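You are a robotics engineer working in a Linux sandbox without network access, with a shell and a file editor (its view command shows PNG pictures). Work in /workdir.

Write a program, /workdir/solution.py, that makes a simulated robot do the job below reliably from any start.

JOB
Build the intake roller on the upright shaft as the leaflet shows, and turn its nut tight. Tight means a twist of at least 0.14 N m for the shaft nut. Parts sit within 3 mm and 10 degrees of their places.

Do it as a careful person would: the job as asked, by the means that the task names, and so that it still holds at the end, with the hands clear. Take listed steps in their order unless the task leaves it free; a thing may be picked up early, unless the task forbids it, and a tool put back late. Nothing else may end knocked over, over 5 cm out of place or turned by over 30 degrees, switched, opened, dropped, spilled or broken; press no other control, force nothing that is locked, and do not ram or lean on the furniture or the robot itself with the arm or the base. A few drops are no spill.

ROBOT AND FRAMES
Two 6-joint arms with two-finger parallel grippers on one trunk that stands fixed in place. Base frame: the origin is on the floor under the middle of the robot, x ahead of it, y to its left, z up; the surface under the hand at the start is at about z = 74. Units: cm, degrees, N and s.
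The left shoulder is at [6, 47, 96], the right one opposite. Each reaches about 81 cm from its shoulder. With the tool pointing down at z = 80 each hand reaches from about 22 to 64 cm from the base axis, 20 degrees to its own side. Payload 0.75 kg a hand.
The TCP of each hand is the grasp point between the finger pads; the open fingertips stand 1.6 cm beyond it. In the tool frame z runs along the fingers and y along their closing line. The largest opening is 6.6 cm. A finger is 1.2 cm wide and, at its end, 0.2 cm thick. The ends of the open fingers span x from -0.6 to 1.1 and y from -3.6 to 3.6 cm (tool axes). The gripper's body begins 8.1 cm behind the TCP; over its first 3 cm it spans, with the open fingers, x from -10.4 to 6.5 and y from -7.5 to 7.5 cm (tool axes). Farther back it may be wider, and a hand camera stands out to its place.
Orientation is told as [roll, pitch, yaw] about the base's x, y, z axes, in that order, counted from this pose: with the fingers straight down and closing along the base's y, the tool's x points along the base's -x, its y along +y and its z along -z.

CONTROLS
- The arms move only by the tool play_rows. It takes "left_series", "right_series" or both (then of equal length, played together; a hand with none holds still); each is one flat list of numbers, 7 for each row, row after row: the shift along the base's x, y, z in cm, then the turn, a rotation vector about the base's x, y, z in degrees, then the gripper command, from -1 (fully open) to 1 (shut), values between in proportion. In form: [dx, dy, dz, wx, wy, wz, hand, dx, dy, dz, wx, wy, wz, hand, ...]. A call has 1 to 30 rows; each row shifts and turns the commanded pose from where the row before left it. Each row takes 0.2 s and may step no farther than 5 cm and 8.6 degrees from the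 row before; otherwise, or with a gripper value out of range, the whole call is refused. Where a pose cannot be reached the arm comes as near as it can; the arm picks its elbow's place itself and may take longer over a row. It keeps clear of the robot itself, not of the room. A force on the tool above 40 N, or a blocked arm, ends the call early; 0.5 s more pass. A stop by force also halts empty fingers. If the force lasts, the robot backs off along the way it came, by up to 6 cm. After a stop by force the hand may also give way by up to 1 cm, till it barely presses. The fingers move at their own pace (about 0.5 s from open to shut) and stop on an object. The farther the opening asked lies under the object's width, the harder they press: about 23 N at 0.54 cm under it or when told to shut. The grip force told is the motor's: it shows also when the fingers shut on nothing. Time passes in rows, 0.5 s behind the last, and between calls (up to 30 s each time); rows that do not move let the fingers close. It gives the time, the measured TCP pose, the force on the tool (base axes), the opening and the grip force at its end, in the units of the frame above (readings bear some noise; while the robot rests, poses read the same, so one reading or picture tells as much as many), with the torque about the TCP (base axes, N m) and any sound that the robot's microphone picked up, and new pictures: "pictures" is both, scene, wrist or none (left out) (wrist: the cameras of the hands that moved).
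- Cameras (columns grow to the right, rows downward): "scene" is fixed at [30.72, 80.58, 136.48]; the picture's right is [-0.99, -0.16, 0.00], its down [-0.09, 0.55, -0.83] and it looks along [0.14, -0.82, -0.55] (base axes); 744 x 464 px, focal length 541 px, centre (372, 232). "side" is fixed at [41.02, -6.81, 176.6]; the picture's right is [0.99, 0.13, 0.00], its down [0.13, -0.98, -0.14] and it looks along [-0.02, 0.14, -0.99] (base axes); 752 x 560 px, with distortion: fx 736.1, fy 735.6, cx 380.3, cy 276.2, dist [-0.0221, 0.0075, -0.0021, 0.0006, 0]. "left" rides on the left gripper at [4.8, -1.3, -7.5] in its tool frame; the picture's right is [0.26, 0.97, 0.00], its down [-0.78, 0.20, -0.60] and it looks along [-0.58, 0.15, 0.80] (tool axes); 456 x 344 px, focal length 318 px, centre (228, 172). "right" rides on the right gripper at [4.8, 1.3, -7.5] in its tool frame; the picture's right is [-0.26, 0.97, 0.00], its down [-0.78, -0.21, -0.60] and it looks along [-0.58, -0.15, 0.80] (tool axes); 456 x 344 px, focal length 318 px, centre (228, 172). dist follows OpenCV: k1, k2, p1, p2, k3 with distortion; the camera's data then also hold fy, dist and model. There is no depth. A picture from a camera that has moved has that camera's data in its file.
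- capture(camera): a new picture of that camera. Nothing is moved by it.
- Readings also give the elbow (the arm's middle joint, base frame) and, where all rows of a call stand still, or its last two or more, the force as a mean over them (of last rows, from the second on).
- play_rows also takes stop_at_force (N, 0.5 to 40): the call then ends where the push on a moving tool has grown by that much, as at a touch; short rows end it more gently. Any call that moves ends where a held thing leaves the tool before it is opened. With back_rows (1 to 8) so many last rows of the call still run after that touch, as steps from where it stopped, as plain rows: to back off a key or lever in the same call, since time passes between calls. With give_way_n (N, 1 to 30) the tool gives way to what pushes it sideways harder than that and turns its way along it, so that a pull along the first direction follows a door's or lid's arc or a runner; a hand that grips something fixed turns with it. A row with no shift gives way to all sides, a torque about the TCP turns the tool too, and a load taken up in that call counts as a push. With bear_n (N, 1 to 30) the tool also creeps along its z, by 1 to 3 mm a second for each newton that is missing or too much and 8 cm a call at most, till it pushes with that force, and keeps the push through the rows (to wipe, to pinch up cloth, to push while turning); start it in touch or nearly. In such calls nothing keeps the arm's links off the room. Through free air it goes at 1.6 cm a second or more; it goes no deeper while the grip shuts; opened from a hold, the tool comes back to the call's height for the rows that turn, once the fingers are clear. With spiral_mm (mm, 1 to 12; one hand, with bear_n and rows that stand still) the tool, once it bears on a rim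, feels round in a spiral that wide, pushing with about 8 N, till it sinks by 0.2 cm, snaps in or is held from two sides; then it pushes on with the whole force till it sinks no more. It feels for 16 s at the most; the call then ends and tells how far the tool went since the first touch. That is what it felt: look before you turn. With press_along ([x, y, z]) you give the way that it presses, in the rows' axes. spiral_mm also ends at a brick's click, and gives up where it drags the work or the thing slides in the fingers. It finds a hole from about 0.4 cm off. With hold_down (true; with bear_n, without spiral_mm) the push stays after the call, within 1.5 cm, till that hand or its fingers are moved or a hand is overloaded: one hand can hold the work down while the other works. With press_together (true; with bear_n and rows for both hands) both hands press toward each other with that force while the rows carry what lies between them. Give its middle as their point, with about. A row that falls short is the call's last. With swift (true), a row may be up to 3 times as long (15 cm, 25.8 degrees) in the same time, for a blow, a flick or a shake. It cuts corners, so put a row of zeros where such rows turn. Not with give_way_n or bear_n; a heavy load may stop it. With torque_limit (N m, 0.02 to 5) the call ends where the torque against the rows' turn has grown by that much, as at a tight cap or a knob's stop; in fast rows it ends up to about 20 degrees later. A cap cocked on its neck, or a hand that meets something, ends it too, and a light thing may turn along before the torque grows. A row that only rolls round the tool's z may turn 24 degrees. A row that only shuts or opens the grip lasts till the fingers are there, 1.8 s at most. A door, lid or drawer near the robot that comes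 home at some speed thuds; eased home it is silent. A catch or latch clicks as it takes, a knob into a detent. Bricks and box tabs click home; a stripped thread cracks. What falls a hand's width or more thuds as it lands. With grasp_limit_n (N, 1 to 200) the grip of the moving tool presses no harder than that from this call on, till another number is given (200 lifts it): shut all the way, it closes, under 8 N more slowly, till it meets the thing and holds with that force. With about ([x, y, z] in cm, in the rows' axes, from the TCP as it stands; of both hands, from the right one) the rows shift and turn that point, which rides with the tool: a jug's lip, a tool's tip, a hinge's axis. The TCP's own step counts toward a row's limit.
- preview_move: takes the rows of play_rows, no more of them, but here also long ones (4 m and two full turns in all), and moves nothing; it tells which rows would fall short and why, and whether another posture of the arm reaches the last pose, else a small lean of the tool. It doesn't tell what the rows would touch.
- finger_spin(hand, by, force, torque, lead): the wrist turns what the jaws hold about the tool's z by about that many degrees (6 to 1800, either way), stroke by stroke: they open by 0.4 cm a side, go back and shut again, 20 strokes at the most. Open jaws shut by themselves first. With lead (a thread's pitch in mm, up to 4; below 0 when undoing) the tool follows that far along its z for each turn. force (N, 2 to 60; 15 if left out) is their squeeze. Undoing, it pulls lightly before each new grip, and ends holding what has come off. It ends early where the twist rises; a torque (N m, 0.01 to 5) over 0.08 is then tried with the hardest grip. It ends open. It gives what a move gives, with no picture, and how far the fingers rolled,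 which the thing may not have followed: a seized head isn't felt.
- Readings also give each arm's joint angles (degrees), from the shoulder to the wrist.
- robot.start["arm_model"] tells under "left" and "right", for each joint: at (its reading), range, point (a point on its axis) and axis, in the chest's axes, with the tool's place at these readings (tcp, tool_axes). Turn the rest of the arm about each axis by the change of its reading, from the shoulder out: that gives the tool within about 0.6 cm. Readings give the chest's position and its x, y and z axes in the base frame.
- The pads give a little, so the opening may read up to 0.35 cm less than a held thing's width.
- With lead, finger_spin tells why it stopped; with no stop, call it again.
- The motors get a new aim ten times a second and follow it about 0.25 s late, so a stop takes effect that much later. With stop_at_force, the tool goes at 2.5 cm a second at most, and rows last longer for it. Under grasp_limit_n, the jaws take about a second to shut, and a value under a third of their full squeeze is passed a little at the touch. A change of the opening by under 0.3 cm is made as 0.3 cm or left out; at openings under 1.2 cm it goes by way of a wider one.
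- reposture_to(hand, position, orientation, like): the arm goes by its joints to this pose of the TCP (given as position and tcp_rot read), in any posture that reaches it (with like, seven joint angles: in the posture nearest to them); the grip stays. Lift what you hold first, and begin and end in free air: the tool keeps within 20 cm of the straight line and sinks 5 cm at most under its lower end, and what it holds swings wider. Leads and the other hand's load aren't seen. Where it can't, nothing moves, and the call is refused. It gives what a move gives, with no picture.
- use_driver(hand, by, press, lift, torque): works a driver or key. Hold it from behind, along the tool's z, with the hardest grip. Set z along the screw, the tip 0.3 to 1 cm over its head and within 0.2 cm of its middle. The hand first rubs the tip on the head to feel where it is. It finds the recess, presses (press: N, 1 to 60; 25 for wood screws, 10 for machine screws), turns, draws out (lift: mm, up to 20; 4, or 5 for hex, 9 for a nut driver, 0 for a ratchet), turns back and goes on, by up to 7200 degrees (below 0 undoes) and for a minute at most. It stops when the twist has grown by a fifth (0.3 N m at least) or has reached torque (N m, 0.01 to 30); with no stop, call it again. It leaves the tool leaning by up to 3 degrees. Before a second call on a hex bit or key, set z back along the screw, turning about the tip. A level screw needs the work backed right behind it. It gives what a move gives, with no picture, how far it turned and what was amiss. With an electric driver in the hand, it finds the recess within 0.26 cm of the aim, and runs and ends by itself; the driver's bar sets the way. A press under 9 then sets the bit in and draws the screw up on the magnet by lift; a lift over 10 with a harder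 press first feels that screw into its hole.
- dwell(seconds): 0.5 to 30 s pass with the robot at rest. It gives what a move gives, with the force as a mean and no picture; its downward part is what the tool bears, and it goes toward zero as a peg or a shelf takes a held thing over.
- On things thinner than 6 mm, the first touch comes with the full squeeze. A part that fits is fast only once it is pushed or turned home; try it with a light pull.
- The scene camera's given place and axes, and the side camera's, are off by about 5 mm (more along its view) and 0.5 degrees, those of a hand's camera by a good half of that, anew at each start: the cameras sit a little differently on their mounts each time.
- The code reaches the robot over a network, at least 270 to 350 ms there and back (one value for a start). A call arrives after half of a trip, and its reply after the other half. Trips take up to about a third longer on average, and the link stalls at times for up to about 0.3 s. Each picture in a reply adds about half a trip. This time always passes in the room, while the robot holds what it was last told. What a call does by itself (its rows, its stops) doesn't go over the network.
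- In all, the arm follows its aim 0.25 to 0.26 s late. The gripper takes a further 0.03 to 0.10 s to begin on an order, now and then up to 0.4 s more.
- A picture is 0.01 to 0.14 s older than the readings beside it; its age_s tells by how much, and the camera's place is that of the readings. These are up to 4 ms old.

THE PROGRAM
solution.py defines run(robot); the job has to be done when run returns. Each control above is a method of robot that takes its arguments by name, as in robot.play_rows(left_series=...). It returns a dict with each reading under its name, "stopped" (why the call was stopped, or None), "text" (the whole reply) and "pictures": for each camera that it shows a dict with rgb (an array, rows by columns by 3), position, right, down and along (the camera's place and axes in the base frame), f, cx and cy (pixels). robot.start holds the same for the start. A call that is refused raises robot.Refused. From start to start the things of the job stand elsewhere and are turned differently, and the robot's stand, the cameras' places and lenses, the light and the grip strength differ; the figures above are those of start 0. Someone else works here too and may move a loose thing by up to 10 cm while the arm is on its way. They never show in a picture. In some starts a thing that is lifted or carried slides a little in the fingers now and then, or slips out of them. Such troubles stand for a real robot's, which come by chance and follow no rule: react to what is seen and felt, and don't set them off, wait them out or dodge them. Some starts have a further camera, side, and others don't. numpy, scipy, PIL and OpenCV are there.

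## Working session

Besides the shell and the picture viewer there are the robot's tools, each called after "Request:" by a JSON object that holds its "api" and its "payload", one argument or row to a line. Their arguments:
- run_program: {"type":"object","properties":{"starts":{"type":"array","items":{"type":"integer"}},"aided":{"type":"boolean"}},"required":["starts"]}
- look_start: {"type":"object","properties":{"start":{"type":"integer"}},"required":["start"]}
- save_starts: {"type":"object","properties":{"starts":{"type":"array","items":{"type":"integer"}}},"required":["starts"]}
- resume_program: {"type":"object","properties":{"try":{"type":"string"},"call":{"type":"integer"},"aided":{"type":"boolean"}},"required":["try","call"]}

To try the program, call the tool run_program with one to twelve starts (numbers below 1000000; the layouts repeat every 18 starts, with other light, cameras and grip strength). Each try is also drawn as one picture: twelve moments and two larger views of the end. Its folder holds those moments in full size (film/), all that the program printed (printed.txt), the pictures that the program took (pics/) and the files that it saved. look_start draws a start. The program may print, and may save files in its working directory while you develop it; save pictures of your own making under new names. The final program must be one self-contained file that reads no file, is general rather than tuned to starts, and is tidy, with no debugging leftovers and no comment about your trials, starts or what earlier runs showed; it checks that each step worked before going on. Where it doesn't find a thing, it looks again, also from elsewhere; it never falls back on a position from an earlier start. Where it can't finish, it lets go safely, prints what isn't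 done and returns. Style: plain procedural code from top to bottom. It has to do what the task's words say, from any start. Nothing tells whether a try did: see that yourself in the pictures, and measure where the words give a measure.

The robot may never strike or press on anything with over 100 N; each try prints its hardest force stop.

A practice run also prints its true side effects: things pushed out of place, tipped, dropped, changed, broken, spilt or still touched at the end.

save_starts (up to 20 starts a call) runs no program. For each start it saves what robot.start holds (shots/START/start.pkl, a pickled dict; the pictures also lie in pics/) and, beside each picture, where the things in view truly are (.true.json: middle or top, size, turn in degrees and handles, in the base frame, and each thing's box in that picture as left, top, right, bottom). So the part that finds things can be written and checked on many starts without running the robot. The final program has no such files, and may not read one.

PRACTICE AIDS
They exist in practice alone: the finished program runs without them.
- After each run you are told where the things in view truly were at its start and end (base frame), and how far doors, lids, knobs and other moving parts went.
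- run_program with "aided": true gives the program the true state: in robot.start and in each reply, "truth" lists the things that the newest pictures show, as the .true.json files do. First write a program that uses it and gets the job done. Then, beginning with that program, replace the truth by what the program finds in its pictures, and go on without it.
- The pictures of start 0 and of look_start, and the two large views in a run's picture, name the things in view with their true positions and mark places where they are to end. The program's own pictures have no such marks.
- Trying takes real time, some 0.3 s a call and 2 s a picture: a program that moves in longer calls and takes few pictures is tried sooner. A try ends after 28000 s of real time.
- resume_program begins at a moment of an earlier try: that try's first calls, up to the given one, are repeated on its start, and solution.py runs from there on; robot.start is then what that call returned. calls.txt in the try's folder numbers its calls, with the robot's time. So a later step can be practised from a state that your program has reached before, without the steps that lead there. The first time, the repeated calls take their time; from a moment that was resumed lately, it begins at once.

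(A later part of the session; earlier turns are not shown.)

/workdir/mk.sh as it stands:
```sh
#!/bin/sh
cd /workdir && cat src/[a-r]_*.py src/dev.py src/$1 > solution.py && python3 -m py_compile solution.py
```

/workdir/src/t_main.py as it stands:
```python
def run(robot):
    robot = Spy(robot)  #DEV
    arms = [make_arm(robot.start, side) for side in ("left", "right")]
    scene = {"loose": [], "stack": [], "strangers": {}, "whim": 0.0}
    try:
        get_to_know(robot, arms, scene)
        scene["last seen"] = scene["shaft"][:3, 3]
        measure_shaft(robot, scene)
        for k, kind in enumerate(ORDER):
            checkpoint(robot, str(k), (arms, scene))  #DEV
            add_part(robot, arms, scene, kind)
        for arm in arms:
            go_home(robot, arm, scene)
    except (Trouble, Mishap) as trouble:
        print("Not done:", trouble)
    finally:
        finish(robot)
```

```bash
cd /workdir && cat src/d_vision.py src/d_wfind.py
```

```text
# ---------------------------------------------------------------- the parts' shapes
# A part's frame has its origin in the middle of its underside, z up and x towards a flat of its bore.

def ring(radius, z, count=36):
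    """Edge samples of a circle, as rows of point and tangent."""
    a = np.linspace(0, 2 * np.pi, count, endpoint=False)
    return np.c_[radius * np.cos(a), radius * np.sin(a), np.full(count, z), -np.sin(a), np.cos(a), np.zeros(count)]


def line(a, b, count):
    a, b = np.array(a, float), np.array(b, float)
    return np.c_[a + np.outer((np.arange(count) + 0.7) / (count + 0.4), b - a),
                 np.tile((b - a) / np.linalg.norm(b - a), (count, 1))]


def repeated(corners, z, count, times=6):
    """Edge samples of a level chain of corners that is repeated round the axis."""
    chain = np.vstack([line([*a, z], [*b, z], count) for a, b in zip(corners, corners[1:])])
    return np.vstack([(chain.reshape(-1, 3) @ about(2, 360 * k / times).T).reshape(-1, 6) for k in range(times)])


def hexagon(apothem, z, count=6):
    return repeated([(apothem, -apothem / np.sqrt(3)), (apothem, apothem / np.sqrt(3))], z, count)


def wall(radius, low, high, eye):
    """What shows of an upright cylinder below its top: the near half of its foot and its two flanks."""
    foot = ring(radius, low)
    edges = [foot[foot[:, :2] @ eye[:2] > 1.05 * radius ** 2]]
    if np.hypot(*eye[:2]) > 1.5 * radius and high - low > 0.4:
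        for way in (-1, 1):
            a = np.arctan2(eye[1], eye[0]) + way * np.arccos(radius / np.hypot(*eye[:2]))
            x, y = radius * np.cos(a), radius * np.sin(a)
            edges.append(line([x, y, low], [x, y, high], 4))
    return np.vstack(edges)


ORDER = ["pulley", "spacer", "wheel", "spacer", "star", "spacer", "wheel", "bearing", "nut"]
BORE = 0.675
STAR_ARM = [(1.0, -0.53), (2.75, -0.24), (2.86, 0.0), (2.75, 0.24), (1.0, 0.53)]
WINDOW = [(1.24, -0.37), (1.24, 0.37), (2.01, 0.83), (2.17, 0.0), (2.01, -0.83), (1.24, -0.37)]
SHAPES = {
    "pulley": {"radius": 2.15, "height": 1.7, "hex": True, "walls": [(2.15, 0.0, 0.12)],
               "top": np.vstack([ring(2.15, 1.7, 48), hexagon(BORE, 1.7, 7)])},
    "spacer": {"radius": 1.1, "height": 1.6, "hex": False, "walls": [(1.08, 0.0, 1.6)],
               "top": np.vstack([ring(1.08, 1.6), ring(0.78, 1.6)])},
    "wheel": {"radius": 2.54, "height": 2.0, "hex": True, "walls": [(2.54, 0.0, 2.0)],
              "top": np.vstack([ring(2.54, 2.0, 48), hexagon(BORE, 2.0, 5), repeated(WINDOW, 2.0, 3)])},
    "star": {"radius": 2.88, "height": 1.4, "hex": True, "walls": [],
             "top": np.vstack([repeated(STAR_ARM[:2], 1.4, 8), repeated(STAR_ARM[1:4], 1.4, 1),
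                               repeated(STAR_ARM[3:], 1.4, 8), hexagon(BORE, 1.4, 5)])},
    "bearing": {"radius": 1.43, "height": 0.9, "hex": True, "walls": [(1.58, 0.0, 0.15)],
                "top": np.vstack([ring(1.41, 0.9), ring(1.21, 0.9), ring(0.92, 0.9), hexagon(BORE, 0.9, 7)])},
    "nut": {"radius": 1.28, "height": 1.3, "hex": False, "walls": [(1.27, 0.3, 1.3)],
            "top": np.vstack([ring(1.27, 1.3, 48), ring(0.415, 1.3, 24)])},
}
PLATE, SHAFT_FLAT, STUB_RADIUS = 4.1, 0.635, 0.38
COLLAR_TOP, HEX_TOP, SHAFT_TIP = 3.6, 16.05, 17.4
NUT_START, PITCH, HARD_GRIP = 17.2, 0.125, 40
NUT_GRIP, SEATED, TIGHT = 2.48, 0.1, 0.14
LEAFLET_SLOPE, LEAFLET_HEIGHT = 0.55, 27.0


def outline(kind, eye):
    """The edges of a part that show from the eye, both in the part's frame."""
    if kind == "plate":
        return np.vstack([repeated([(PLATE, -PLATE), (PLATE, PLATE)], 0.6, 20, 4), ring(1.3, COLLAR_TOP, 24)])
    if kind == "shaft":
        corners = np.array([about(2, 30 + 60 * k)[:2, 0] for k in range(6)]) * SHAFT_FLAT / np.cos(np.pi / 6)
        across = np.cross(np.c_[corners, np.zeros(6)], eye)[:, 2] / np.linalg.norm(corners - eye[:2], axis=1)
        shown = {np.argmax(across), np.argmin(across), *np.flatnonzero(corners @ eye[:2] > 0.3 * np.hypot(*eye[:2]))}
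        rim = hexagon(SHAFT_FLAT, HEX_TOP, 5)
        return np.vstack([line([*corners[k], HEX_TOP - 5], [*corners[k], HEX_TOP], 16) for k in shown]
                         + [rim[rim[:, :2] @ eye[:2] > 0], ring(0.25, SHAFT_TIP, 16),
                            wall(STUB_RADIUS, HEX_TOP + 0.3, SHAFT_TIP - 0.2, eye)[-8:]])
    shape = SHAPES[kind]
    return np.vstack([shape["top"]] + [wall(*cylinder, eye) for cylinder in shape["walls"]])


# ---------------------------------------------------------------- fitting a shape to pictures

def sample(image, pixels, outside=0):
    """Interpolate an image at an array of pixels."""
    flat = pixels.reshape(-1, 2)
    rows = np.resize(flat, (-(-len(flat) // 1024), 1024, 2)).astype(np.float32)
    values = cv2.remap(image, rows, None, cv2.INTER_LINEAR, borderValue=(outside,) * 4)
    return values.reshape(-1, *image.shape[2:])[:len(flat)].reshape(pixels.shape[:-1] + image.shape[2:])


def edge_strength(view, pixels, normals):
    """How sharply the picture changes across the given normals, more than along them."""
    if "slopes" not in view:
        study(view)
    x, y = (sample(slope, pixels) for slope in view["slopes"])
    across = np.linalg.norm(x * normals[..., :1] + y * normals[..., 1:], axis=-1)
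    along = np.linalg.norm(y * normals[..., :1] - x * normals[..., 1:], axis=-1)
    return np.maximum(across - 0.7 * along, 0)


def in_sight(view, pixels):
    return sample(view["clear"].astype(np.float32), pixels) > 0.99


def draw(view, edges, frames):
    """The pixels and normals of edge samples, for each of several poses of their part."""
    points = edges[:, :3] @ frames[:, :3, :3].transpose(0, 2, 1) + frames[:, None, :3, 3]
    pixels = project(view, points)
    along = project(view, points + 0.02 * edges[:, 3:] @ frames[:, :3, :3].transpose(0, 2, 1)) - pixels
    return pixels, along[..., ::-1] * [-1, 1] / (np.linalg.norm(along, axis=-1, keepdims=True) + 1e-9)


def edges_for(view, kind, frame):
    return outline(kind, carry(np.linalg.inv(frame), view["pose"][:3, 3]))


def nudged(frame, changes, axes=np.eye(3), pivot=0.0):
    """Poses shifted along and turned about the axes, by rows of six, round a point on the part's own axis."""
    changes = np.atleast_2d(changes)
    frames = np.tile(np.eye(4), (len(changes), 1, 1))
    frames[:, :3, :3] = turn(changes[:, 3:] @ axes.T) @ frame[:3, :3]
    frames[:, :3, 3] = carry(frame, pivot * UP) + changes[:, :3] @ axes.T - pivot * frames[:, :3, 2]
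    return frames


def lattice(*ranges):
    """All rows of six within the given (half width, step) pairs; 0 stands for no range."""
    steps = [np.arange(-round(r[0] / r[1]), round(r[0] / r[1]) + 1) * r[1] if r else [0.0] for r in ranges]
    return np.stack(np.meshgrid(*steps), axis=-1).reshape(-1, 6)


def edge_score(views, kind, frames):
    """For each pose: how much of the outline lies on edges in the pictures, from 0 to 1."""
    total, count = np.zeros(len(frames)), np.full(len(frames), 5.0)
    for view in views:
        pixels, normals = draw(view, edges_for(view, kind, frames[len(frames) // 2]), frames)
        strength, seen = edge_strength(view, pixels, normals), in_sight(view, pixels)
        total += (seen * strength / (strength + 0.25)).sum(axis=1)
        count += seen.sum(axis=1)
    return total / count


def refine(views, kind, frame, change, spread, axes=np.eye(3), pivot=0.0):
    """Draw the outline onto the nearest edges. Gives the change of pose and the share of edges found."""
    spread = np.maximum(spread, 1e-4)
    change, found = np.array(change, float), np.zeros(1)
    for span in (3.0, 2.5, 2.0, 1.5, 1.5, 1.5):
        frames = nudged(frame, change + np.vstack([np.zeros(6), np.eye(6) * 0.01]), axes, pivot)
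        steps = np.linspace(-span, span, 25)
        slopes, gaps, peaks = [], [], []
        for view in views:
            pixels, normals = draw(view, edges_for(view, kind, frames[0]), frames)
            seen = in_sight(view, pixels[0])
            if not seen.any():
                continue
            pixels, normal = pixels[:, seen], normals[0, seen]
            profile = edge_strength(view, pixels[0][:, None] + steps[:, None] * normal[:, None], normal[:, None])
            summit = np.zeros(profile.shape, bool)
            summit[:, 1:-1] = (profile[:, 1:-1] >= profile[:, 2:]) & (profile[:, 1:-1] > profile[:, :-2])
            best = np.argmax(summit * np.sqrt(profile) * np.exp(-0.5 * (steps / span) ** 2), axis=1)
            peaks.append((summit * profile)[np.arange(len(best)), best])
            gaps.append(steps[best])
            slopes.append(((pixels[1:] - pixels[0]) * normal).sum(axis=2).T / 0.01)
        if not slopes:
            break
        slope, gap, peak = np.vstack(slopes), np.concatenate(gaps), np.concatenate(peaks)
        weight = peak / (peak + 0.25) / (1 + (gap / (0.4 * span)) ** 2) * 0.5
        change += np.linalg.solve(slope.T @ (slope * weight[:, None]) + np.diag(spread ** -2.0),
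                                  slope.T @ (weight * gap) - change / spread ** 2)
        found = (peak > 0.1) & (abs(gap) < 1.0)
    return change, found.mean()


def fit(views, kind, frame, changes, spread, axes=np.eye(3), pivot=0.0):
    """The best of the tried changes of a part's pose, refined. Gives the pose and the share of edges found."""
    scores = np.concatenate([edge_score(views, kind, nudged(frame, some, axes, pivot))
                             for some in np.array_split(changes, 1 + len(changes) // 1500)])
    change, support = refine(views, kind, frame, changes[np.argmax(scores)], spread, axes, pivot)
    return nudged(frame, change, axes, pivot)[0], support


def yaw_of(frame):
    return np.degrees(np.arctan2(frame[1, 0], frame[0, 0]))


# ---------------------------------------------------------------- finding things by their colour
# A tint is log(red / green), log(blue / green) and log(green), counted from those of the bare table.
# For each thing: the tint of its top, the spread of that tint, and the radii between which it shows.

LOOKS = {
    "wheel": ((-0.70, -0.17, -0.2), (0.18, 0.20, 0.60), (0.7, 2.4)),
    "star": ((0.37, -0.33, -0.3), (0.13, 0.20, 0.60), (0.7, 1.7)),
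    "pulley": ((-0.16, 0.33, 0.1), (0.08, 0.11, 0.45), (0.9, 2.0)),
    "nut": ((0.04, -0.42, -0.25), (0.10, 0.15, 0.50), (0.5, 1.15)),
    "spacer": ((-0.05, 0.15, -1.2), (0.15, 0.25, 0.35), (0.5, 1.0)),
    "bearing": ((0.08, 0.27, -0.25), (0.22, 0.11, 0.45), (0.75, 1.35)),
    "plate": ((-0.24, 0.43, -0.65), (0.14, 0.18, 0.50), (1.5, 3.9)),
    "table": ((0.0, 0.0, -0.1), (0.07, 0.11, 0.60), (0.0, 5.0)),
}
SHAPES_BY_COLOUR = list(LOOKS)[:6]
CELL = 0.2


def tints(rgb):
    red, green, blue = np.log(cv2.GaussianBlur(rgb.astype(np.float32), (0, 0), 0.7) + 6).transpose(2, 0, 1)
    return np.dstack([red - green, blue - green, green])


def table_tint(views):
    """The hue of the wooden table in the pictures of one camera: the commonest of the bright, warm ones."""
    found = np.vstack([tints(view["rgb"])[::4, ::4].reshape(-1, 3) for view in views])
    found = found[(found[:, 1] < np.percentile(found[:, 1], 40)) & (found[:, 2] > np.percentile(found[:, 2], 30))]
    return np.median(found[:, :2], axis=0)


def study(view):
    """Add to a view its tints and its slopes of brightness, both freed of the shadows that lie on the table."""
    found = tints(view["rgb"]) - np.r_[view["wood"], 0].astype(np.float32)
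    soft = cv2.GaussianBlur(found, (0, 0), 2)
    wooden = np.linalg.norm(soft[..., :2], axis=2) < 0.14
    light = np.percentile(soft[..., 2][wooden] if wooden.mean() > 0.02 else soft[..., 2], 60)
    window = np.ones((2 * int(2.2 * view["f"] / max(view["pose"][2, 3] - TABLE, 12)) + 1,) * 2, np.uint8)
    shade = light - cv2.morphologyEx(np.where(wooden, soft[..., 2], np.float32(-9)), cv2.MORPH_CLOSE, window)
    shade = cv2.GaussianBlur(np.where(shade < 1.6, np.maximum(shade, 0), 0).astype(np.float32), (0, 0), 3)
    found[..., 2] += shade - light
    soft = cv2.GaussianBlur(np.sqrt(view["rgb"].astype(np.float32) + 4), (0, 0), 0.9)
    view["tints"] = found
    view["slopes"] = [cv2.Sobel(soft, -1, *way) * np.exp(0.75 * shade)[..., None] / 8 for way in ((1, 0), (0, 1))]


def likeness(view, kind):
    """For each pixel, from 0 to 1, how much its colour is that of the thing."""
    if "tints" not in view:
        study(view)
    tint, spread = np.float32(LOOKS[kind][:2])
    return np.exp(-0.5 * (((view["tints"] - tint) / spread) ** 2).sum(axis=2))


def ring_mean(image, weight, inner, outer):
    steps = np.arange(-int(outer / CELL), int(outer / CELL) + 1) * CELL
    radii = np.hypot(steps[:, None], steps)
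    mask = ((radii >= inner) & (radii <= outer)).astype(np.float32)
    total, count = (cv2.filter2D(layer, -1, mask / mask.sum(), borderType=cv2.BORDER_CONSTANT)
                    for layer in (image * weight, weight))
    return total / np.maximum(count, 0.7)


def colour_map(views, kind, middle, size, height):
    """A level grid round the middle, how much each cell looks like the thing and like the table, and if it was seen."""
    xs, ys = (np.arange(c - half, c + half, CELL) for c, half in zip(middle, size))
    grid = np.stack([*np.meshgrid(xs, ys, indexing="ij"), np.full((len(xs), len(ys)), height)], axis=-1)
    total = np.zeros((len(xs), len(ys), 3), np.float32)
    for view in views:
        pixels = project(view, grid)
        layers = np.dstack([likeness(view, kind), likeness(view, "table"), np.ones(view["clear"].shape, np.float32)])
        weight = in_sight(view, pixels) / ((grid - view["pose"][:3, 3]) ** 2).sum(axis=2)
        total += weight[..., None] * sample(layers, pixels)
    like, wood, seen = (total / (total[..., 2:] + 1e-9)).transpose(2, 0, 1)
    return grid, like, wood, seen


def blobs(views, kind, middle, size, table):
    """The (score, place) of patches with a thing's colour and size, the best first."""
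    radius, height = (PLATE + 0.6, 0.6) if kind == "plate" else (SHAPES[kind]["radius"], SHAPES[kind]["height"])
    grid, like, wood, seen = colour_map(views, kind, middle, size, table + height)
    score = ring_mean(like, seen, *LOOKS[kind][2]) - ring_mean(like, seen, radius + 0.4, radius + 1.4)
    score *= np.clip(0.4 + ring_mean(wood, seen, radius + 0.8, radius + 2), 0, 1)
    width = 2 * int(radius / CELL) + 1
    peaks = (score > 0.15) & (score == cv2.dilate(score, np.ones((width, width))))
    return sorted(((s, np.r_[p[:2], table]) for s, p in zip(score[peaks], grid[peaks])), key=lambda b: -b[0])[:8]


def looks_like(view, kind, frame, thing=None):
    """How much the top of a part at this pose has its own colour, or that of another thing; 0 where it is hidden."""
    face = np.vstack([ring(r, SHAPES[kind]["height"], 16)[:, :3] for r in np.linspace(*LOOKS[kind][2], 5)[1:-1]])
    pixels = project(view, carry(frame, face))
    return (sample(likeness(view, thing or kind), pixels) * in_sight(view, pixels)).mean()


def nearest_views(views, point, count=6):
    showing = [view for view in views if in_sight(view, project(view, [point + UP]))[0]]
    return sorted(showing, key=lambda view: np.linalg.norm(view["pose"][:3, 3] - point))[:count]


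def fit_standing(views, kind, frame, reach=0.4):
    """The pose of a part that stands near the given one, and the share of its edges found."""
    tries = lattice((reach, 0.08), (reach, 0.08), 0, 0, 0, (30, 6) if SHAPES[kind]["hex"] else 0)
    return fit(views, kind, frame, tries, [2, 2, 0.08, 0, 0, 100])


def is_taken(scene, place, but=None):
    """Whether the stand or a known part is at a place on the table."""
    return (abs(place - scene["shaft"][:3, 3])[:2].max() < PLATE + 0.5 or place[0] > leaflet_foot(scene, place[1])
            or any(np.linalg.norm((place - part["frame"][:3, 3])[:2]) < SHAPES[part["kind"]]["radius"] + 0.6
                   for part in scene["loose"] if part is not but))


def leaflet_foot(scene, y):
    return scene["back"][0] + scene["back"][1] * np.clip(y - scene["shaft"][1, 3], -25, 25)


def find_leaflet(scene, spots):
    """The foot of the leaflet behind the shaft, as its x there and its slope along y."""
    x, y, z = (spots - scene["shaft"][:3, 3]).T
    foot = spots[:, 0] - LEAFLET_SLOPE * z
    behind = (z > 2.5) & (x > 10) & (abs(y) < 22)
    if behind.sum() < 15:
        return np.array([scene["shaft"][0, 3] + 16, 0.0])
    line = least_squares(lambda p: np.r_[p[0] + p[1] * y[behind] - foot[behind], 5 * p[1]],
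                         [np.median(foot[behind]), 0], loss="cauchy", f_scale=0.5).x
    return line - [0.4, 0]


def find_stand(views, table):
    """The pose of the shaft's stand: the blue plate that has the shaft rising from its middle."""
    found = []
    for score, place in blobs(views, "plate", (42, 0), (24, 42), table)[:3]:
        near = nearest_views(views, place, 10)
        frame, support = fit(near, "plate", pose(place), lattice((0.8, 0.1), (0.8, 0.1), 0, 0, 0, (4, 2)), [2, 2, 0.05, 0, 0, 3])
        say('plate', round(score, 2), frame[:3, 3], round(support, 2))
        found.append((score * support, frame))
    if not found or max(rate for rate, _ in found) < 0.1:
        return None
    return max(found, key=lambda f: f[0])[1]


def missing(scene, kind):
    return ORDER.count(kind) - [part["kind"] for part in scene["loose"] + scene["stack"]].count(kind)


def find_parts(views, scene, kind, middle, size):
    """The (rating, part) for all in the given area that looks like a part of a kind and is not yet known, best first."""
    found = []
    for score, place in blobs(views, kind, middle, size, scene["table"]):
        strange = any(np.linalg.norm(place - other) < 2 for other in scene["strangers"].get(kind, []))
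        if not strange and not is_taken(scene, place):
            frame, support = fit_standing(nearest_views(views, place), kind, pose(place))
            say('  blob', kind, round(score, 2), frame[:3, 3], round(support, 2))
            found.append((score * support * (support > 0.5), {"kind": kind, "frame": frame}))
    return sorted(found, key=lambda f: -f[0])


def take_stock(views, scene, middle, size):
    """Forget the parts in whose place the bare table shows, and find those that are missing.
    What else looks like a kind of part, when all of them are first found, belongs to other jobs and is noted."""
    scene["loose"] = [part for part in scene["loose"] if np.mean(
        [0] + [looks_like(view, part["kind"], part["frame"], "table")
               for view in nearest_views(views, part["frame"][:3, 3], 3)] * 9) < 0.35]
    for kind in SHAPES_BY_COLOUR:
        count = missing(scene, kind)
        found = find_parts(views, scene, kind, middle, size) if count > 0 else []
        scene["loose"] += [part for rate, part in found[:count] if rate > 0.12]
        if missing(scene, kind) == 0:
            scene["strangers"].setdefault(kind, [part["frame"][:3, 3] for _, part in found[count:]])


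def bare_places(views, scene):
    """Places with bare table all round them."""
    grid, _, wood, seen = colour_map(views, "table", scene["shaft"][:2, 3], (25, 25), scene["table"])
    return grid[::12, ::12][ring_mean(wood, seen, 0, 4.5)[::12, ::12] > 0.5]
```

```bash
cd /workdir && ./mk.sh t_main.py && python3 -c "import solution"
```

```text
(no output)
```

Request:
{"api": "run_program", "payload": {
  "starts": [56,57,58,60,61,62,64,65,67,68,69,71],
  "aided": true
}}

```text
start 56: the program ran to its end; ended at 2596 s after 1629 calls; force stops 0; side effects: none; picture: runs/026_start56/film.png
truly, at the start (base frame, cm): belt pulley middle [32.9, 22.0, 74.8], turned 62.0 degrees; black spacer middle [27.4, -1.7, 74.8], turned 111.0 degrees; green intake wheel middle [43.6, 19.4, 75.0], turned -54.0 degrees; black spacer middle [26.0, -8.8, 74.8], turned -37.0 degrees; orange star wheel middle [46.4, -23.3, 74.7], turned -92.0 degrees; black spacer middle [35.9, -14.2, 74.8], turned -15.0 degrees; green intake wheel middle [43.8, 6.9, 75.0], turned -8.0 degrees; roller bearing middle [23.1, -27.1, 74.4], turned 164.0 degrees; shaft nut middle [37.4, 8.2, 74.7], turned -102.0 degrees; roller shaft middle [36.0, -2.0, 83.0], turned -90.0 degrees; output carrier middle [29.5, 36.0, 75.8], turned -50.0 degrees; worn wheel middle [33.0, -42.0, 75.7], turned -90.0 degrees; cover nut middle [22.0, 40.0, 74.8], turned -90.0 degrees; roller leaflet middle [67.3, 4.6, 87.3], turned -85.0 degrees; gearbox cover middle [41.0, 39.5, 74.4], turned -95.0 degrees; output bearing middle [30.0, 44.5, 74.5], turned -90.0 degrees
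truly, at the end (base frame, cm): belt pulley middle [36.0, -2.0, 78.4], turned 90.0 degrees; black spacer middle [36.0, -2.0, 86.7], turned 123.0 degrees; green intake wheel middle [43.6, 19.4, 75.0], turned -54.0 degrees; black spacer middle [35.9, -2.0, 83.7], turned -83.0 degrees; orange star wheel middle [36.0, -2.0, 85.2], turned -30.0 degrees; black spacer middle [36.0, -2.0, 80.1], turned -6.0 degrees; green intake wheel middle [36.0, -2.0, 81.9], turned -31.0 degrees; roller bearing middle [23.1, -27.1, 74.4], turned 164.0 degrees; shaft nut middle [37.4, 8.2, 74.7], turned -102.0 degrees; roller shaft middle [36.0, -2.0, 83.0], turned -90.0 degrees; worn wheel middle [33.0, -42.0, 75.7], turned -90.0 degrees; axle nut middle [37.0, -57.0, 82.4], turned -90.0 degrees; roller leaflet middle [67.3, 4.6, 87.3], turned -85.0 degrees; red fork leg middle [37.0, -59.2, 81.2], turned -89.0 degrees; new wheel middle [37.0, -57.0, 78.9], turned -90.0 degrees; output carrier middle [29.5, 36.0, 75.8], turned -50.0 degrees
Trying again: the left arm was stopped.
Trying again: the left arm was stopped.
Trying again: the left arm was stopped.
Trying again: the left arm was stopped.
Trying again: the left arm was stopped.
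Trying again: the left arm was stopped.
Trying again: the left arm was stopped.
Trying again: the left arm was stopped.
Trying again: the left arm was stopped.
Trying again: the left arm was stopped.
Trying again: the left arm was stopped.
Not done: the spacer could not be put in its place

start 57: the program ran to its end; ended at 2266 s after 1411 calls; force stops 0; side effects: none; picture: runs/026_start57/film.png
truly, at the start (base frame, cm): belt pulley middle [31.8, 1.4, 74.8], turned -68.0 degrees; black spacer middle [30.4, 27.0, 74.8], turned -17.0 degrees; green intake wheel middle [49.2, 1.3, 75.0], turned -33.0 degrees; black spacer middle [57.3, 17.0, 74.8], turned 122.0 degrees; orange star wheel middle [55.7, -7.6, 74.7], turned 89.0 degrees; black spacer middle [38.3, 42.2, 74.8], turned 140.0 degrees; green intake wheel middle [45.3, 28.1, 75.0], turned 14.0 degrees; roller bearing middle [37.8, -8.3, 74.4], turned -152.0 degrees; shaft nut middle [42.6, -13.9, 74.7], turned -143.0 degrees; roller shaft middle [46.0, 13.0, 83.0], turned -90.0 degrees; worn wheel middle [43.0, -27.0, 75.7], turned -90.0 degrees; axle nut middle [47.0, -42.0, 82.4], turned -90.0 degrees; new wheel middle [47.0, -42.0, 78.9], turned -90.0 degrees; red fork leg middle [47.0, -44.2, 81.2], turned -89.0 degrees; output carrier middle [39.5, 51.0, 75.8], turned -50.0 degrees
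truly, at the end (base frame, cm): belt pulley middle [46.0, 13.0, 78.4], turned -30.0 degrees; black spacer middle [46.0, 13.0, 83.7], turned -14.0 degrees; green intake wheel middle [49.2, 1.3, 75.0], turned -33.0 degrees; black spacer middle [46.0, 13.0, 86.7], turned 152.0 degrees; orange star wheel middle [46.0, 13.0, 85.2], turned 90.0 degrees; black spacer middle [46.0, 13.1, 80.1], turned 104.0 degrees; green intake wheel middle [46.0, 13.0, 81.9], turned -30.0 degrees; roller bearing middle [37.8, -8.3, 74.4], turned -152.0 degrees; shaft nut middle [42.6, -13.9, 74.7], turned -143.0 degrees; roller shaft middle [46.0, 13.0, 83.0], turned -90.0 degrees; axle nut middle [47.0, -42.0, 82.4], turned -90.0 degrees; red fork leg middle [47.0, -44.2, 81.2], turned -89.0 degrees; new wheel middle [47.0, -42.0, 78.9], turned -90.0 degrees; worn wheel middle [43.0, -27.0, 75.7], turned -90.0 degrees; roller leaflet middle [78.2, 14.8, 87.3], turned -84.0 degrees
Trying again: the star is not where it was.
Trying again: the left arm was stopped.
Trying again: the left arm was stopped.
Trying again: the left arm was stopped.
Trying again: the left arm was stopped.
Trying again: the left arm was stopped.
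Trying again: the left arm was stopped.
Trying again: the left arm was stopped.
Trying again: the left arm was stopped.
Trying again: the left arm was stopped.
Trying again: the left arm was stopped.
Trying again: the left arm was stopped.
Not done: the spacer could not be put in its place

start 58: the program ran to its end; ended at 1091 s after 667 calls; force stops 0; side effects: none; picture: runs/026_start58/film.png
truly, at the start (base frame, cm): belt pulley middle [59.5, -23.7, 74.8], turned -113.0 degrees; black spacer middle [60.3, -12.3, 74.8], turned 58.0 degrees; green intake wheel middle [40.4, 7.9, 75.0], turned 138.0 degrees; black spacer middle [55.9, -0.8, 74.8], turned -29.0 degrees; orange star wheel middle [51.5, -25.8, 74.7], turned -116.0 degrees; black spacer middle [55.3, 24.4, 74.8], turned -31.0 degrees; green intake wheel middle [29.2, 9.1, 75.0], turned -109.0 degrees; roller bearing middle [37.8, -21.7, 74.4], turned 169.0 degrees; shaft nut middle [31.4, -3.5, 74.7], turned -89.0 degrees; roller shaft middle [46.0, -2.0, 83.0], turned -90.0 degrees; worn wheel middle [43.0, -42.0, 75.7], turned -90.0 degrees; output carrier middle [39.5, 36.0, 75.8], turned -50.0 degrees; axle nut middle [47.0, -57.0, 82.4], turned -90.0 degrees
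truly, at the end (base frame, cm): belt pulley middle [46.0, -2.0, 78.4], turned -95.0 degrees; black spacer middle [46.0, -2.0, 80.1], turned 63.0 degrees; green intake wheel middle [46.0, -2.0, 88.4], turned 145.0 degrees; black spacer middle [46.0, -2.0, 86.6], turned 40.0 degrees; orange star wheel middle [46.0, -2.0, 85.2], turned -35.0 degrees; black spacer middle [46.0, -2.0, 83.7], turned -100.0 degrees; green intake wheel middle [46.0, -2.0, 81.9], turned -156.0 degrees; roller bearing middle [46.0, -2.0, 89.9], turned 85.0 degrees; shaft nut middle [46.0, -2.0, 91.2], turned -115.0 degrees; output carrier middle [39.5, 36.0, 75.8], turned -50.0 degrees; output bearing middle [40.0, 44.5, 74.5], turned -90.0 degrees; worn wheel middle [43.0, -42.0, 75.7], turned -90.0 degrees; axle nut middle [47.0, -57.0, 82.4], turned -90.0 degrees; red fork leg middle [47.0, -59.2, 81.2], turned -89.0 degrees; steering motor middle [47.0, 56.0, 79.6], turned -90.0 degrees; new wheel middle [47.0, -57.0, 78.9], turned -90.0 degrees
Trying again: the pulley is not where it was.
The nut bears a twist of 0.31 N m.

start 60: the program ran to its end; ended at 1984 s after 1164 calls; force stops 0; side effects: none; picture: runs/026_start60/film.png
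truly, at the start (base frame, cm): belt pulley middle [40.4, 10.7, 74.8], turned -60.0 degrees; black spacer middle [46.7, 10.0, 74.8], turned -88.0 degrees; green intake wheel middle [31.4, -2.8, 75.0], turned -45.0 degrees; black spacer middle [41.6, 19.1, 74.8], turned 163.0 degrees; orange star wheel middle [29.0, -15.1, 74.7], turned -172.0 degrees; black spacer middle [48.5, 5.9, 74.8], turned -96.0 degrees; green intake wheel middle [54.0, 12.4, 75.0], turned 153.0 degrees; roller bearing middle [32.9, 11.9, 74.4], turned 24.0 degrees; shaft nut middle [52.0, -14.2, 74.7], turned 88.0 degrees; roller shaft middle [46.0, -2.0, 83.0], turned -90.0 degrees; output carrier middle [39.5, 36.0, 75.8], turned -50.0 degrees; cover nut middle [32.0, 40.0, 74.8], turned -90.0 degrees; gearbox cover middle [51.0, 39.5, 74.4], turned -95.0 degrees; output bearing middle [40.0, 44.5, 74.5], turned -90.0 degrees
truly, at the end (base frame, cm): belt pulley middle [46.0, -2.0, 78.4], turned -90.0 degrees; black spacer middle [46.0, -2.0, 83.7], turned -71.0 degrees; green intake wheel middle [46.0, -2.0, 81.9], turned -90.0 degrees; black spacer middle [46.0, -2.0, 80.1], turned 65.0 degrees; orange star wheel middle [46.0, -2.0, 85.2], turned -90.0 degrees; black spacer middle [46.0, -2.0, 86.7], turned -149.0 degrees; green intake wheel middle [46.0, -2.0, 88.5], turned 149.0 degrees; roller bearing middle [45.8, -1.9, 90.7], turned 13.0 degrees; shaft nut middle [52.0, -14.2, 74.7], turned 88.0 degrees; roller shaft middle [46.0, -2.0, 83.0], turned -90.0 degrees; worn wheel middle [43.0, -42.0, 75.7], turned -90.0 degrees; axle nut middle [47.0, -57.0, 82.4], turned -90.0 degrees; red fork leg middle [47.0, -59.2, 81.2], turned -89.0 degrees; new wheel middle [47.0, -57.0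, 78.9], turned -90.0 degrees; roller leaflet middle [73.4, -6.9, 87.3], turned -96.0 degrees; output carrier middle [39.5, 36.0, 75.8], turned -50.0 degrees
Trying again: the right arm was stopped.
Trying again: the bearing is not where it was.
Trying again: the right arm was stopped.
Trying again: the left arm was stopped.
Trying again: the left arm was stopped.
Trying again: the left arm was stopped.
Trying again: the left arm was stopped.
Trying again: the left arm was stopped.
Trying again: the left arm was stopped.
Trying again: the left arm was stopped.
Trying again: the left arm was stopped.
Trying again: the left arm was stopped.
Not done: the bearing could not be put in its place

start 61: the program ran to its end; ended at 2046 s after 1227 calls; force stops 0; side effects: none; picture: runs/026_start61/film.png
truly, at the start (base frame, cm): belt pulley middle [35.1, -12.4, 74.8], turned 164.0 degrees; black spacer middle [30.3, 18.4, 74.8], turned -104.0 degrees; green intake wheel middle [51.4, 17.9, 75.0], turned -147.0 degrees; black spacer middle [43.5, 2.8, 74.8], turned -49.0 degrees; orange star wheel middle [47.2, -14.8, 74.7], turned -149.0 degrees; black spacer middle [44.6, -2.0, 74.8], turned 138.0 degrees; green intake wheel middle [42.8, 10.6, 75.0], turned 83.0 degrees; roller bearing middle [27.0, 0.8, 74.4], turned -54.0 degrees; shaft nut middle [28.4, -10.2, 74.7], turned -175.0 degrees; roller shaft middle [36.0, -2.0, 83.0], turned -90.0 degrees; output carrier middle [29.5, 36.0, 75.8], turned -50.0 degrees; worn wheel middle [33.0, -42.0, 75.7], turned -90.0 degrees; cover nut middle [22.0, 40.0, 74.8], turned -90.0 degrees
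truly, at the end (base frame, cm): belt pulley middle [36.0, -2.0, 78.4], turned -151.0 degrees; black spacer middle [36.0, -2.0, 83.7], turned -117.0 degrees; green intake wheel middle [51.4, 17.9, 75.0], turned -147.0 degrees; black spacer middle [36.0, -2.0, 86.7], turned -74.0 degrees; orange star wheel middle [36.0, -2.0, 85.2], turned -151.0 degrees; black spacer middle [36.0, -2.0, 80.1], turned 89.0 degrees; green intake wheel middle [36.0, -2.0, 81.9], turned 31.0 degrees; roller bearing middle [27.0, 0.8, 74.4], turned -54.0 degrees; shaft nut middle [28.4, -10.2, 74.7], turned -175.0 degrees; roller shaft middle [36.0, -2.0, 83.0], turned -90.0 degrees; worn wheel middle [33.0, -42.0, 75.7], turned -90.0 degrees; axle nut middle [37.0, -57.0, 82.4], turned -90.0 degrees; red fork leg middle [37.0, -59.2, 81.2], turned -89.0 degrees; new wheel middle [37.0, -57.0, 78.9], turned -90.0 degrees; roller leaflet middle [68.5, -3.3, 87.3], turned -96.0 degrees
Trying again: the spacer is not where it was.
Trying again: the left arm was stopped.
Trying again: the left arm was stopped.
Trying again: the left arm was stopped.
Trying again: the left arm was stopped.
Trying again: the left arm was stopped.
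Trying again: the left arm was stopped.
Trying again: the left arm was stopped.
Trying again: the left arm was stopped.
Trying again: the left arm was stopped.
Trying again: the left arm was stopped.
Trying again: the left arm was stopped.
Not done: the spacer could not be put in its place

start 62: the program ran to its end; ended at 2591 s after 1643 calls; force stops 0; side effects: none; picture: runs/026_start62/film.png
truly, at the start (base frame, cm): belt pulley middle [57.8, -18.5, 74.8], turned 160.0 degrees; black spacer middle [43.0, 4.3, 74.8], turned 111.0 degrees; green intake wheel middle [46.3, 14.7, 75.0], turned 18.0 degrees; black spacer middle [32.6, -12.4, 74.8], turned 51.0 degrees; orange star wheel middle [43.7, -13.8, 74.7], turned -60.0 degrees; black spacer middle [40.4, -24.7, 74.8], turned -37.0 degrees; green intake wheel middle [55.9, -10.9, 75.0], turned 97.0 degrees; roller bearing middle [51.4, -21.6, 74.4], turned -101.0 degrees; shaft nut middle [26.6, -15.2, 74.7], turned -140.0 degrees; roller shaft middle [46.0, -7.0, 83.0], turned -90.0 degrees; output carrier middle [39.5, 31.0, 75.8], turned -50.0 degrees; cover nut middle [32.0, 35.0, 74.8], turned -90.0 degrees; gearbox cover middle [51.0, 34.5, 74.4], turned -95.0 degrees; output bearing middle [40.0, 39.5, 74.5], turned -90.0 degrees
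truly, at the end (base frame, cm): belt pulley middle [46.0, -7.0, 78.4], turned 153.0 degrees; black spacer middle [46.0, -7.1, 86.7], turned 137.0 degrees; green intake wheel middle [46.3, 14.7, 75.0], turned 18.0 degrees; black spacer middle [46.0, -7.0, 80.1], turned 47.0 degrees; orange star wheel middle [46.0, -7.0, 85.2], turned -90.0 degrees; black spacer middle [46.0, -7.0, 83.7], turned -25.0 degrees; green intake wheel middle [46.0, -7.0, 81.9], turned 91.0 degrees; roller bearing middle [51.4, -21.6, 74.4], turned -101.0 degrees; shaft nut middle [26.6, -15.2, 74.7], turned -140.0 degrees; roller shaft middle [46.0, -7.0, 83.0], turned -90.0 degrees; output carrier middle [39.5, 31.0, 75.8], turned -50.0 degrees; worn wheel middle [43.0, -47.0, 75.7], turned -90.0 degrees; cover nut middle [32.0, 35.0, 74.8], turned -90.0 degrees; roller leaflet middle [75.5, 2.5, 87.3], turned -89.0 degrees; gearbox cover middle [51.0, 34.5, 74.4], turned -95.0 degrees; output bearing middle [40.0, 39.5, 74.5], turned -90.0 degrees
Trying again: the right arm was stopped.
Trying again: the left arm was stopped.
Trying again: the left arm was stopped.
Trying again: the left arm was stopped.
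Trying again: the left arm was stopped.
Trying again: the left arm was stopped.
Trying again: the left arm was stopped.
Trying again: the left arm was stopped.
Trying again: the left arm was stopped.
Trying again: the left arm was stopped.
Trying again: the left arm was stopped.
Trying again: the left arm was stopped.
Not done: the spacer could not be put in its place

start 64: the program ran to its end; ended at 611 s after 407 calls; force stops 0; side effects: ir star is still touched; picture: runs/026_start64/film.png
truly, at the start (base frame, cm): belt pulley middle [41.6, -11.0, 74.8], turned -82.0 degrees; black spacer middle [28.8, -4.2, 74.8], turned 167.0 degrees; green intake wheel middle [40.4, 26.2, 75.0], turned -81.0 degrees; black spacer middle [19.0, 10.8, 74.8], turned 156.0 degrees; orange star wheel middle [41.5, 13.2, 74.7], turned -100.0 degrees; black spacer middle [27.4, 5.3, 74.8], turned 116.0 degrees; green intake wheel middle [48.4, 1.0, 75.0], turned 8.0 degrees; roller bearing middle [30.4, -16.2, 74.4], turned -177.0 degrees; shaft nut middle [47.3, -10.6, 74.7], turned 21.0 degrees; roller shaft middle [36.0, 3.0, 83.0], turned -90.0 degrees; output carrier middle [29.5, 41.0, 75.8], turned -50.0 degrees; worn wheel middle [33.0, -37.0, 75.7], turned -90.0 degrees; roller leaflet middle [66.9, 6.9, 87.3], turned -98.0 degrees; cover nut middle [22.0, 45.0, 74.8], turned -90.0 degrees; gearbox cover middle [41.0, 44.5, 74.4], turned -95.0 degrees
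truly, at the end (base frame, cm): belt pulley middle [36.0, 3.0, 78.4], turned -90.0 degrees; black spacer middle [36.0, 3.0, 80.1], turned -151.0 degrees; green intake wheel middle [36.0, 3.0, 81.9], turned -90.0 degrees; black spacer middle [36.0, 3.0, 85.3], turned -85.0 degrees; orange star wheel middle [37.4, 13.9, 78.5], turned -74.0 degrees; black spacer middle [36.0, 3.0, 83.7], turned 115.0 degrees; green intake wheel middle [48.4, 1.0, 75.0], turned 8.0 degrees; roller bearing middle [30.4, -16.2, 74.4], turned -177.0 degrees; shaft nut middle [47.3, -10.6, 74.7], turned 21.0 degrees; roller shaft middle [36.0, 3.0, 83.0], turned -90.0 degrees; output carrier middle [29.5, 41.0, 75.8], turned -50.0 degrees; roller leaflet middle [66.9, 6.9, 87.3], turned -98.0 degrees; axle nut middle [37.0, -52.0, 82.4], turned -90.0 degrees; gearbox cover middle [41.0, 44.5, 74.4], turned -95.0 degrees; worn wheel middle [33.0, -37.0, 75.7], turned -90.0 degrees; red fork leg middle [37.0, -54.2, 81.2], turned -89.0 degrees
Trying again: the star sits askew in the hand.
Trying again: the star sits askew in the hand.
Trying again: the star sits askew in the hand.
Trying again: the star sits askew in the hand.
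Trying again: the star sits askew in the hand.
Trying again: the star sits askew in the hand.
Trying again: the star sits askew in the hand.
Trying again: the star sits askew in the hand.
Trying again: the star sits askew in the hand.
Not done: the star could not be put in its place

start 65: the program ran to its end; ended at 2031 s after 1215 calls; force stops 0; side effects: none; picture: runs/026_start65/film.png
truly, at the start (base frame, cm): belt pulley middle [30.1, -27.9, 74.8], turned -12.0 degrees; black spacer middle [30.8, 6.2, 74.8], turned 37.0 degrees; green intake wheel middle [57.6, 13.3, 75.0], turned 64.0 degrees; black spacer middle [55.7, -4.8, 74.8], turned 101.0 degrees; orange star wheel middle [49.0, -18.1, 74.7], turned -38.0 degrees; black spacer middle [57.0, -14.8, 74.8], turned -39.0 degrees; green intake wheel middle [37.4, 18.9, 75.0], turned -103.0 degrees; roller bearing middle [36.8, -16.3, 74.4], turned -142.0 degrees; shaft nut middle [57.6, -26.2, 74.7], turned 90.0 degrees; roller shaft middle [46.0, -7.0, 83.0], turned -90.0 degrees; output carrier middle [39.5, 31.0, 75.8], turned -50.0 degrees; cover nut middle [32.0, 35.0, 74.8], turned -90.0 degrees
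truly, at the end (base frame, cm): belt pulley middle [46.0, -7.0, 78.4], turned 90.0 degrees; black spacer middle [46.0, -7.0, 80.1], turned 13.0 degrees; green intake wheel middle [46.0, -7.0, 81.9], turned 30.0 degrees; black spacer middle [46.0, -7.0, 86.7], turned 112.0 degrees; orange star wheel middle [46.0, -7.0, 85.2], turned -30.0 degrees; black spacer middle [46.0, -7.0, 83.7], turned -30.0 degrees; green intake wheel middle [37.4, 18.9, 75.0], turned -103.0 degrees; roller bearing middle [36.8, -16.3, 74.4], turned -142.0 degrees; shaft nut middle [57.6, -26.2, 74.7], turned 90.0 degrees; roller shaft middle [46.0, -7.0, 83.0], turned -90.0 degrees; roller leaflet middle [77.0, -12.6, 87.3], turned -94.0 degrees; cover nut middle [32.0, 35.0, 74.8], turned -90.0 degrees; cover nut middle [32.5, 42.0, 74.8], turned -90.0 degrees; planet gear middle [33.0, 48.5, 74.5], turned -90.0 degrees; output bearing middle [40.0, 39.5, 74.5], turned -90.0 degrees; output carrier middle [39.5, 31.0, 75.8], turned -50.0 degrees
Trying again: the left arm was stopped.
Trying again: the left arm was stopped.
Trying again: the left arm was stopped.
Trying again: the left arm was stopped.
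Trying again: the left arm was stopped.
Trying again: the left arm was stopped.
Trying again: the left arm was stopped.
Trying again: the left arm was stopped.
Trying again: the left arm was stopped.
Trying again: the left arm was stopped.
Trying again: the spacer is not where it was.
Not done: the spacer could not be put in its place

start 67: the program ran to its end; ended at 2779 s after 1662 calls; force stops 0; side effects: none; picture: runs/026_start67/film.png
truly, at the start (base frame, cm): belt pulley middle [36.4, 7.0, 74.8], turned -112.0 degrees; black spacer middle [29.7, -0.4, 74.8], turned 25.0 degrees; green intake wheel middle [48.4, 14.8, 75.0], turned 4.0 degrees; black spacer middle [37.8, 22.3, 74.8], turned -87.0 degrees; orange star wheel middle [38.9, -23.6, 74.7], turned -41.0 degrees; black spacer middle [46.4, 26.7, 74.8], turned 15.0 degrees; green intake wheel middle [27.5, 18.5, 75.0], turned -3.0 degrees; roller bearing middle [41.5, -10.8, 74.4], turned 4.0 degrees; shaft nut middle [50.9, -1.9, 74.7], turned 29.0 degrees; roller shaft middle [41.0, -2.0, 83.0], turned -90.0 degrees; output carrier middle [34.5, 36.0, 75.8], turned -50.0 degrees; roller leaflet middle [66.2, -2.8, 87.3], turned -83.0 degrees; cover nut middle [27.0, 40.0, 74.8], turned -90.0 degrees; worn wheel middle [38.0, -42.0, 75.7], turned -90.0 degrees; gearbox cover middle [46.0, 39.5, 74.4], turned -95.0 degrees; output bearing middle [35.0, 44.5, 74.5], turned -90.0 degrees
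truly, at the end (base frame, cm): belt pulley middle [41.0, -2.0, 78.4], turned -150.0 degrees; black spacer middle [41.0, -2.0, 80.1], turned 15.0 degrees; green intake wheel middle [48.4, 14.8, 75.0], turned 4.0 degrees; black spacer middle [41.0, -2.0, 83.7], turned -126.0 degrees; orange star wheel middle [41.0, -2.0, 85.2], turned -90.0 degrees; black spacer middle [41.0, -2.0, 86.7], turned -26.0 degrees; green intake wheel middle [41.0, -2.0, 81.9], turned -30.0 degrees; roller bearing middle [41.5, -10.8, 74.4], turned 4.0 degrees; shaft nut middle [50.9, -1.9, 74.7], turned 29.0 degrees; roller shaft middle [41.0, -2.0, 83.0], turned -90.0 degrees; roller leaflet middle [66.2, -2.8, 87.3], turned -83.0 degrees; worn wheel middle [38.0, -42.0, 75.7], turned -90.0 degrees; axle nut middle [42.0, -57.0, 82.4], turned -90.0 degrees; red fork leg middle [42.0, -59.2, 81.2], turned -89.0 degrees; new wheel middle [42.0, -57.0, 78.9], turned -90.0 degrees; output carrier middle [34.5, 36.0, 75.8], turned -50.0 degrees
Trying again: the left arm was stopped.
Trying again: the left arm was stopped.
Trying again: the left arm was stopped.
Trying again: the left arm was stopped.
Trying again: the left arm was stopped.
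Trying again: the left arm was stopped.
Trying again: the left arm was stopped.
Trying again: the left arm was stopped.
Trying again: the left arm was stopped.
Trying again: the left arm was stopped.
Trying again: the left arm was stopped.
Not done: the spacer could not be put in its place

start 68: the program ran to its end; ended at 1702 s after 1032 calls; force stops 0; side effects: none; picture: runs/026_start68/film.png
truly, at the start (base frame, cm): belt pulley middle [51.4, -9.8, 74.8], turned 111.0 degrees; black spacer middle [51.2, 22.1, 74.8], turned -12.0 degrees; green intake wheel middle [47.5, 36.3, 75.0], turned -146.0 degrees; black spacer middle [55.2, 14.2, 74.8], turned -49.0 degrees; orange star wheel middle [48.5, 1.0, 74.7], turned 132.0 degrees; black spacer middle [37.2, 8.3, 74.8], turned 114.0 degrees; green intake wheel middle [30.3, 13.5, 75.0], turned -155.0 degrees; roller bearing middle [39.3, -13.1, 74.4], turned -102.0 degrees; shaft nut middle [40.4, -4.2, 74.7], turned 47.0 degrees; roller shaft middle [46.0, 8.0, 83.0], turned -90.0 degrees; worn wheel middle [43.0, -32.0, 75.7], turned -90.0 degrees; output carrier middle [39.5, 46.0, 75.8], turned -50.0 degrees
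truly, at the end (base frame, cm): belt pulley middle [46.0, 8.0, 78.4], turned 149.0 degrees; black spacer middle [46.0, 8.0, 83.7], turned -28.0 degrees; green intake wheel middle [47.5, 36.3, 75.0], turned -146.0 degrees; black spacer middle [46.0, 8.0, 80.1], turned -42.0 degrees; orange star wheel middle [46.0, 8.0, 86.8], turned 28.0 degrees; black spacer middle [46.0, 8.0, 85.3], turned 107.0 degrees; green intake wheel middle [46.0, 8.0, 81.9], turned -151.0 degrees; roller bearing middle [39.3, -13.1, 74.4], turned -102.0 degrees; shaft nut middle [40.4, -4.2, 74.7], turned 47.0 degrees; roller shaft middle [46.0, 8.0, 83.0], turned -90.0 degrees; axle nut middle [47.0, -47.0, 82.4], turned -90.0 degrees; red fork leg middle [47.0, -49.2, 81.2], turned -89.0 degrees; worn wheel middle [43.0, -32.0, 75.7], turned -90.0 degrees; new wheel middle [47.0, -47.0, 78.9], turned -90.0 degrees; roller leaflet middle [75.2, 18.5, 87.3], turned -97.0 degrees
Trying again: the left arm was stopped.
Trying again: the left arm was stopped.
Trying again: the left arm was stopped.
Trying again: the left arm was stopped.
Trying again: the left arm was stopped.
Not done: the star could not be put in its place

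start 69: the program ran to its end; ended at 1454 s after 926 calls; force stops 0; side effects: none; picture: runs/026_start69/film.png
truly, at the start (base frame, cm): belt pulley middle [36.8, 16.0, 74.8], turned 173.0 degrees; black spacer middle [35.7, 26.0, 74.8], turned -133.0 degrees; green intake wheel middle [41.3, 31.7, 75.0], turned 89.0 degrees; black spacer middle [47.2, 11.1, 74.8], turned 12.0 degrees; orange star wheel middle [33.8, 3.6, 74.7], turned 175.0 degrees; black spacer middle [28.3, -5.4, 74.8], turned -6.0 degrees; green intake wheel middle [45.1, -8.1, 75.0], turned 171.0 degrees; roller bearing middle [61.0, 6.1, 74.4], turned 126.0 degrees; shaft nut middle [46.7, 16.3, 74.7], turned 85.0 degrees; roller shaft middle [46.0, 3.0, 83.0], turned -90.0 degrees; output carrier middle [39.5, 41.0, 75.8], turned -50.0 degrees
truly, at the end (base frame, cm): belt pulley middle [46.0, 3.1, 78.4], turned 90.0 degrees; black spacer middle [45.9, 3.1, 83.7], turned 135.0 degrees; green intake wheel middle [46.0, 3.1, 81.9], turned 150.0 degrees; black spacer middle [46.0, 3.1, 85.3], turned 59.0 degrees; orange star wheel middle [46.0, 3.0, 86.8], turned 150.0 degrees; black spacer middle [46.0, 3.1, 80.1], turned 7.0 degrees; green intake wheel middle [45.1, -8.1, 75.0], turned 171.0 degrees; roller bearing middle [61.0, 6.1, 74.4], turned 126.0 degrees; shaft nut middle [46.7, 16.3, 74.7], turned 85.0 degrees; roller shaft middle [46.0, 3.0, 83.0], turned -90.0 degrees; cover nut middle [32.0, 45.0, 74.8], turned -90.0 degrees; output carrier middle [39.5, 41.0, 75.8], turned -50.0 degrees; cover nut middle [32.5, 52.0, 74.8], turned -90.0 degrees; output bearing middle [40.0, 49.5, 74.5], turned -90.0 degrees; gearbox cover middle [51.0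, 44.5, 74.4], turned -95.0 degrees; steering motor middle [47.0, 61.0, 79.6], turned -90.0 degrees
Trying again: the left arm was stopped.
Trying again: the right arm was stopped.
Trying again: the right arm was stopped.
Trying again: the left arm was stopped.
Trying again: the right arm was stopped.
Not done: the star could not be put in its place

start 71: the program ran to its end; ended at 2288 s after 1406 calls; force stops 0; side effects: none; picture: runs/026_start71/film.png
truly, at the start (base frame, cm): belt pulley middle [29.8, -25.6, 74.8], turned 132.0 degrees; black spacer middle [59.2, -2.4, 74.8], turned -145.0 degrees; green intake wheel middle [58.9, 8.2, 75.0], turned -38.0 degrees; black spacer middle [49.1, -15.2, 74.8], turned -24.0 degrees; orange star wheel middle [61.8, -18.0, 74.7], turned 114.0 degrees; black spacer middle [38.5, 13.2, 74.8], turned 158.0 degrees; green intake wheel middle [29.1, -3.9, 75.0], turned -128.0 degrees; roller bearing middle [46.9, 5.0, 74.4], turned -42.0 degrees; shaft nut middle [43.7, -31.6, 74.7], turned -78.0 degrees; roller shaft middle [46.0, -7.0, 83.0], turned -90.0 degrees; output carrier middle [39.5, 31.0, 75.8], turned -50.0 degrees; cover nut middle [32.0, 35.0, 74.8], turned -90.0 degrees
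truly, at the end (base frame, cm): belt pulley middle [46.0, -7.0, 78.4], turned 30.0 degrees; black spacer middle [46.0, -7.0, 85.3], turned -57.0 degrees; green intake wheel middle [58.9, 8.2, 75.0], turned -38.0 degrees; black spacer middle [46.0, -7.0, 80.1], turned -41.0 degrees; orange star wheel middle [61.8, -18.0, 74.7], turned 114.0 degrees; black spacer middle [46.0, -7.0, 83.7], turned 136.0 degrees; green intake wheel middle [46.0, -7.0, 81.9], turned -150.0 degrees; roller bearing middle [46.9, 5.0, 74.4], turned -42.0 degrees; shaft nut middle [43.7, -31.6, 74.7], turned -78.0 degrees; roller shaft middle [46.0, -7.0, 83.0], turned -90.0 degrees; output carrier middle [39.5, 31.0, 75.8], turned -50.0 degrees; worn wheel middle [43.0, -47.0, 75.7], turned -90.0 degrees; cover nut middle [32.0, 35.0, 74.8], turned -90.0 degrees; gearbox cover middle [51.0, 34.5, 74.4], turned -95.0 degrees; axle nut middle [47.0, -62.0, 82.4], turned -90.0 degrees; output bearing middle [40.0, 39.5, 74.5], turned -90.0 degrees
Trying again: the spacer is not where it was.
Trying again: the left arm was stopped.
Trying again: the left arm was stopped.
Trying again: the left arm was stopped.
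Trying again: the left arm was stopped.
Trying again: the left arm was stopped.
Trying again: the left arm was stopped.
Trying again: the left arm was stopped.
Trying again: the left arm was stopped.
Trying again: the left arm was stopped.
Not done: the spacer could not be put in its place
```

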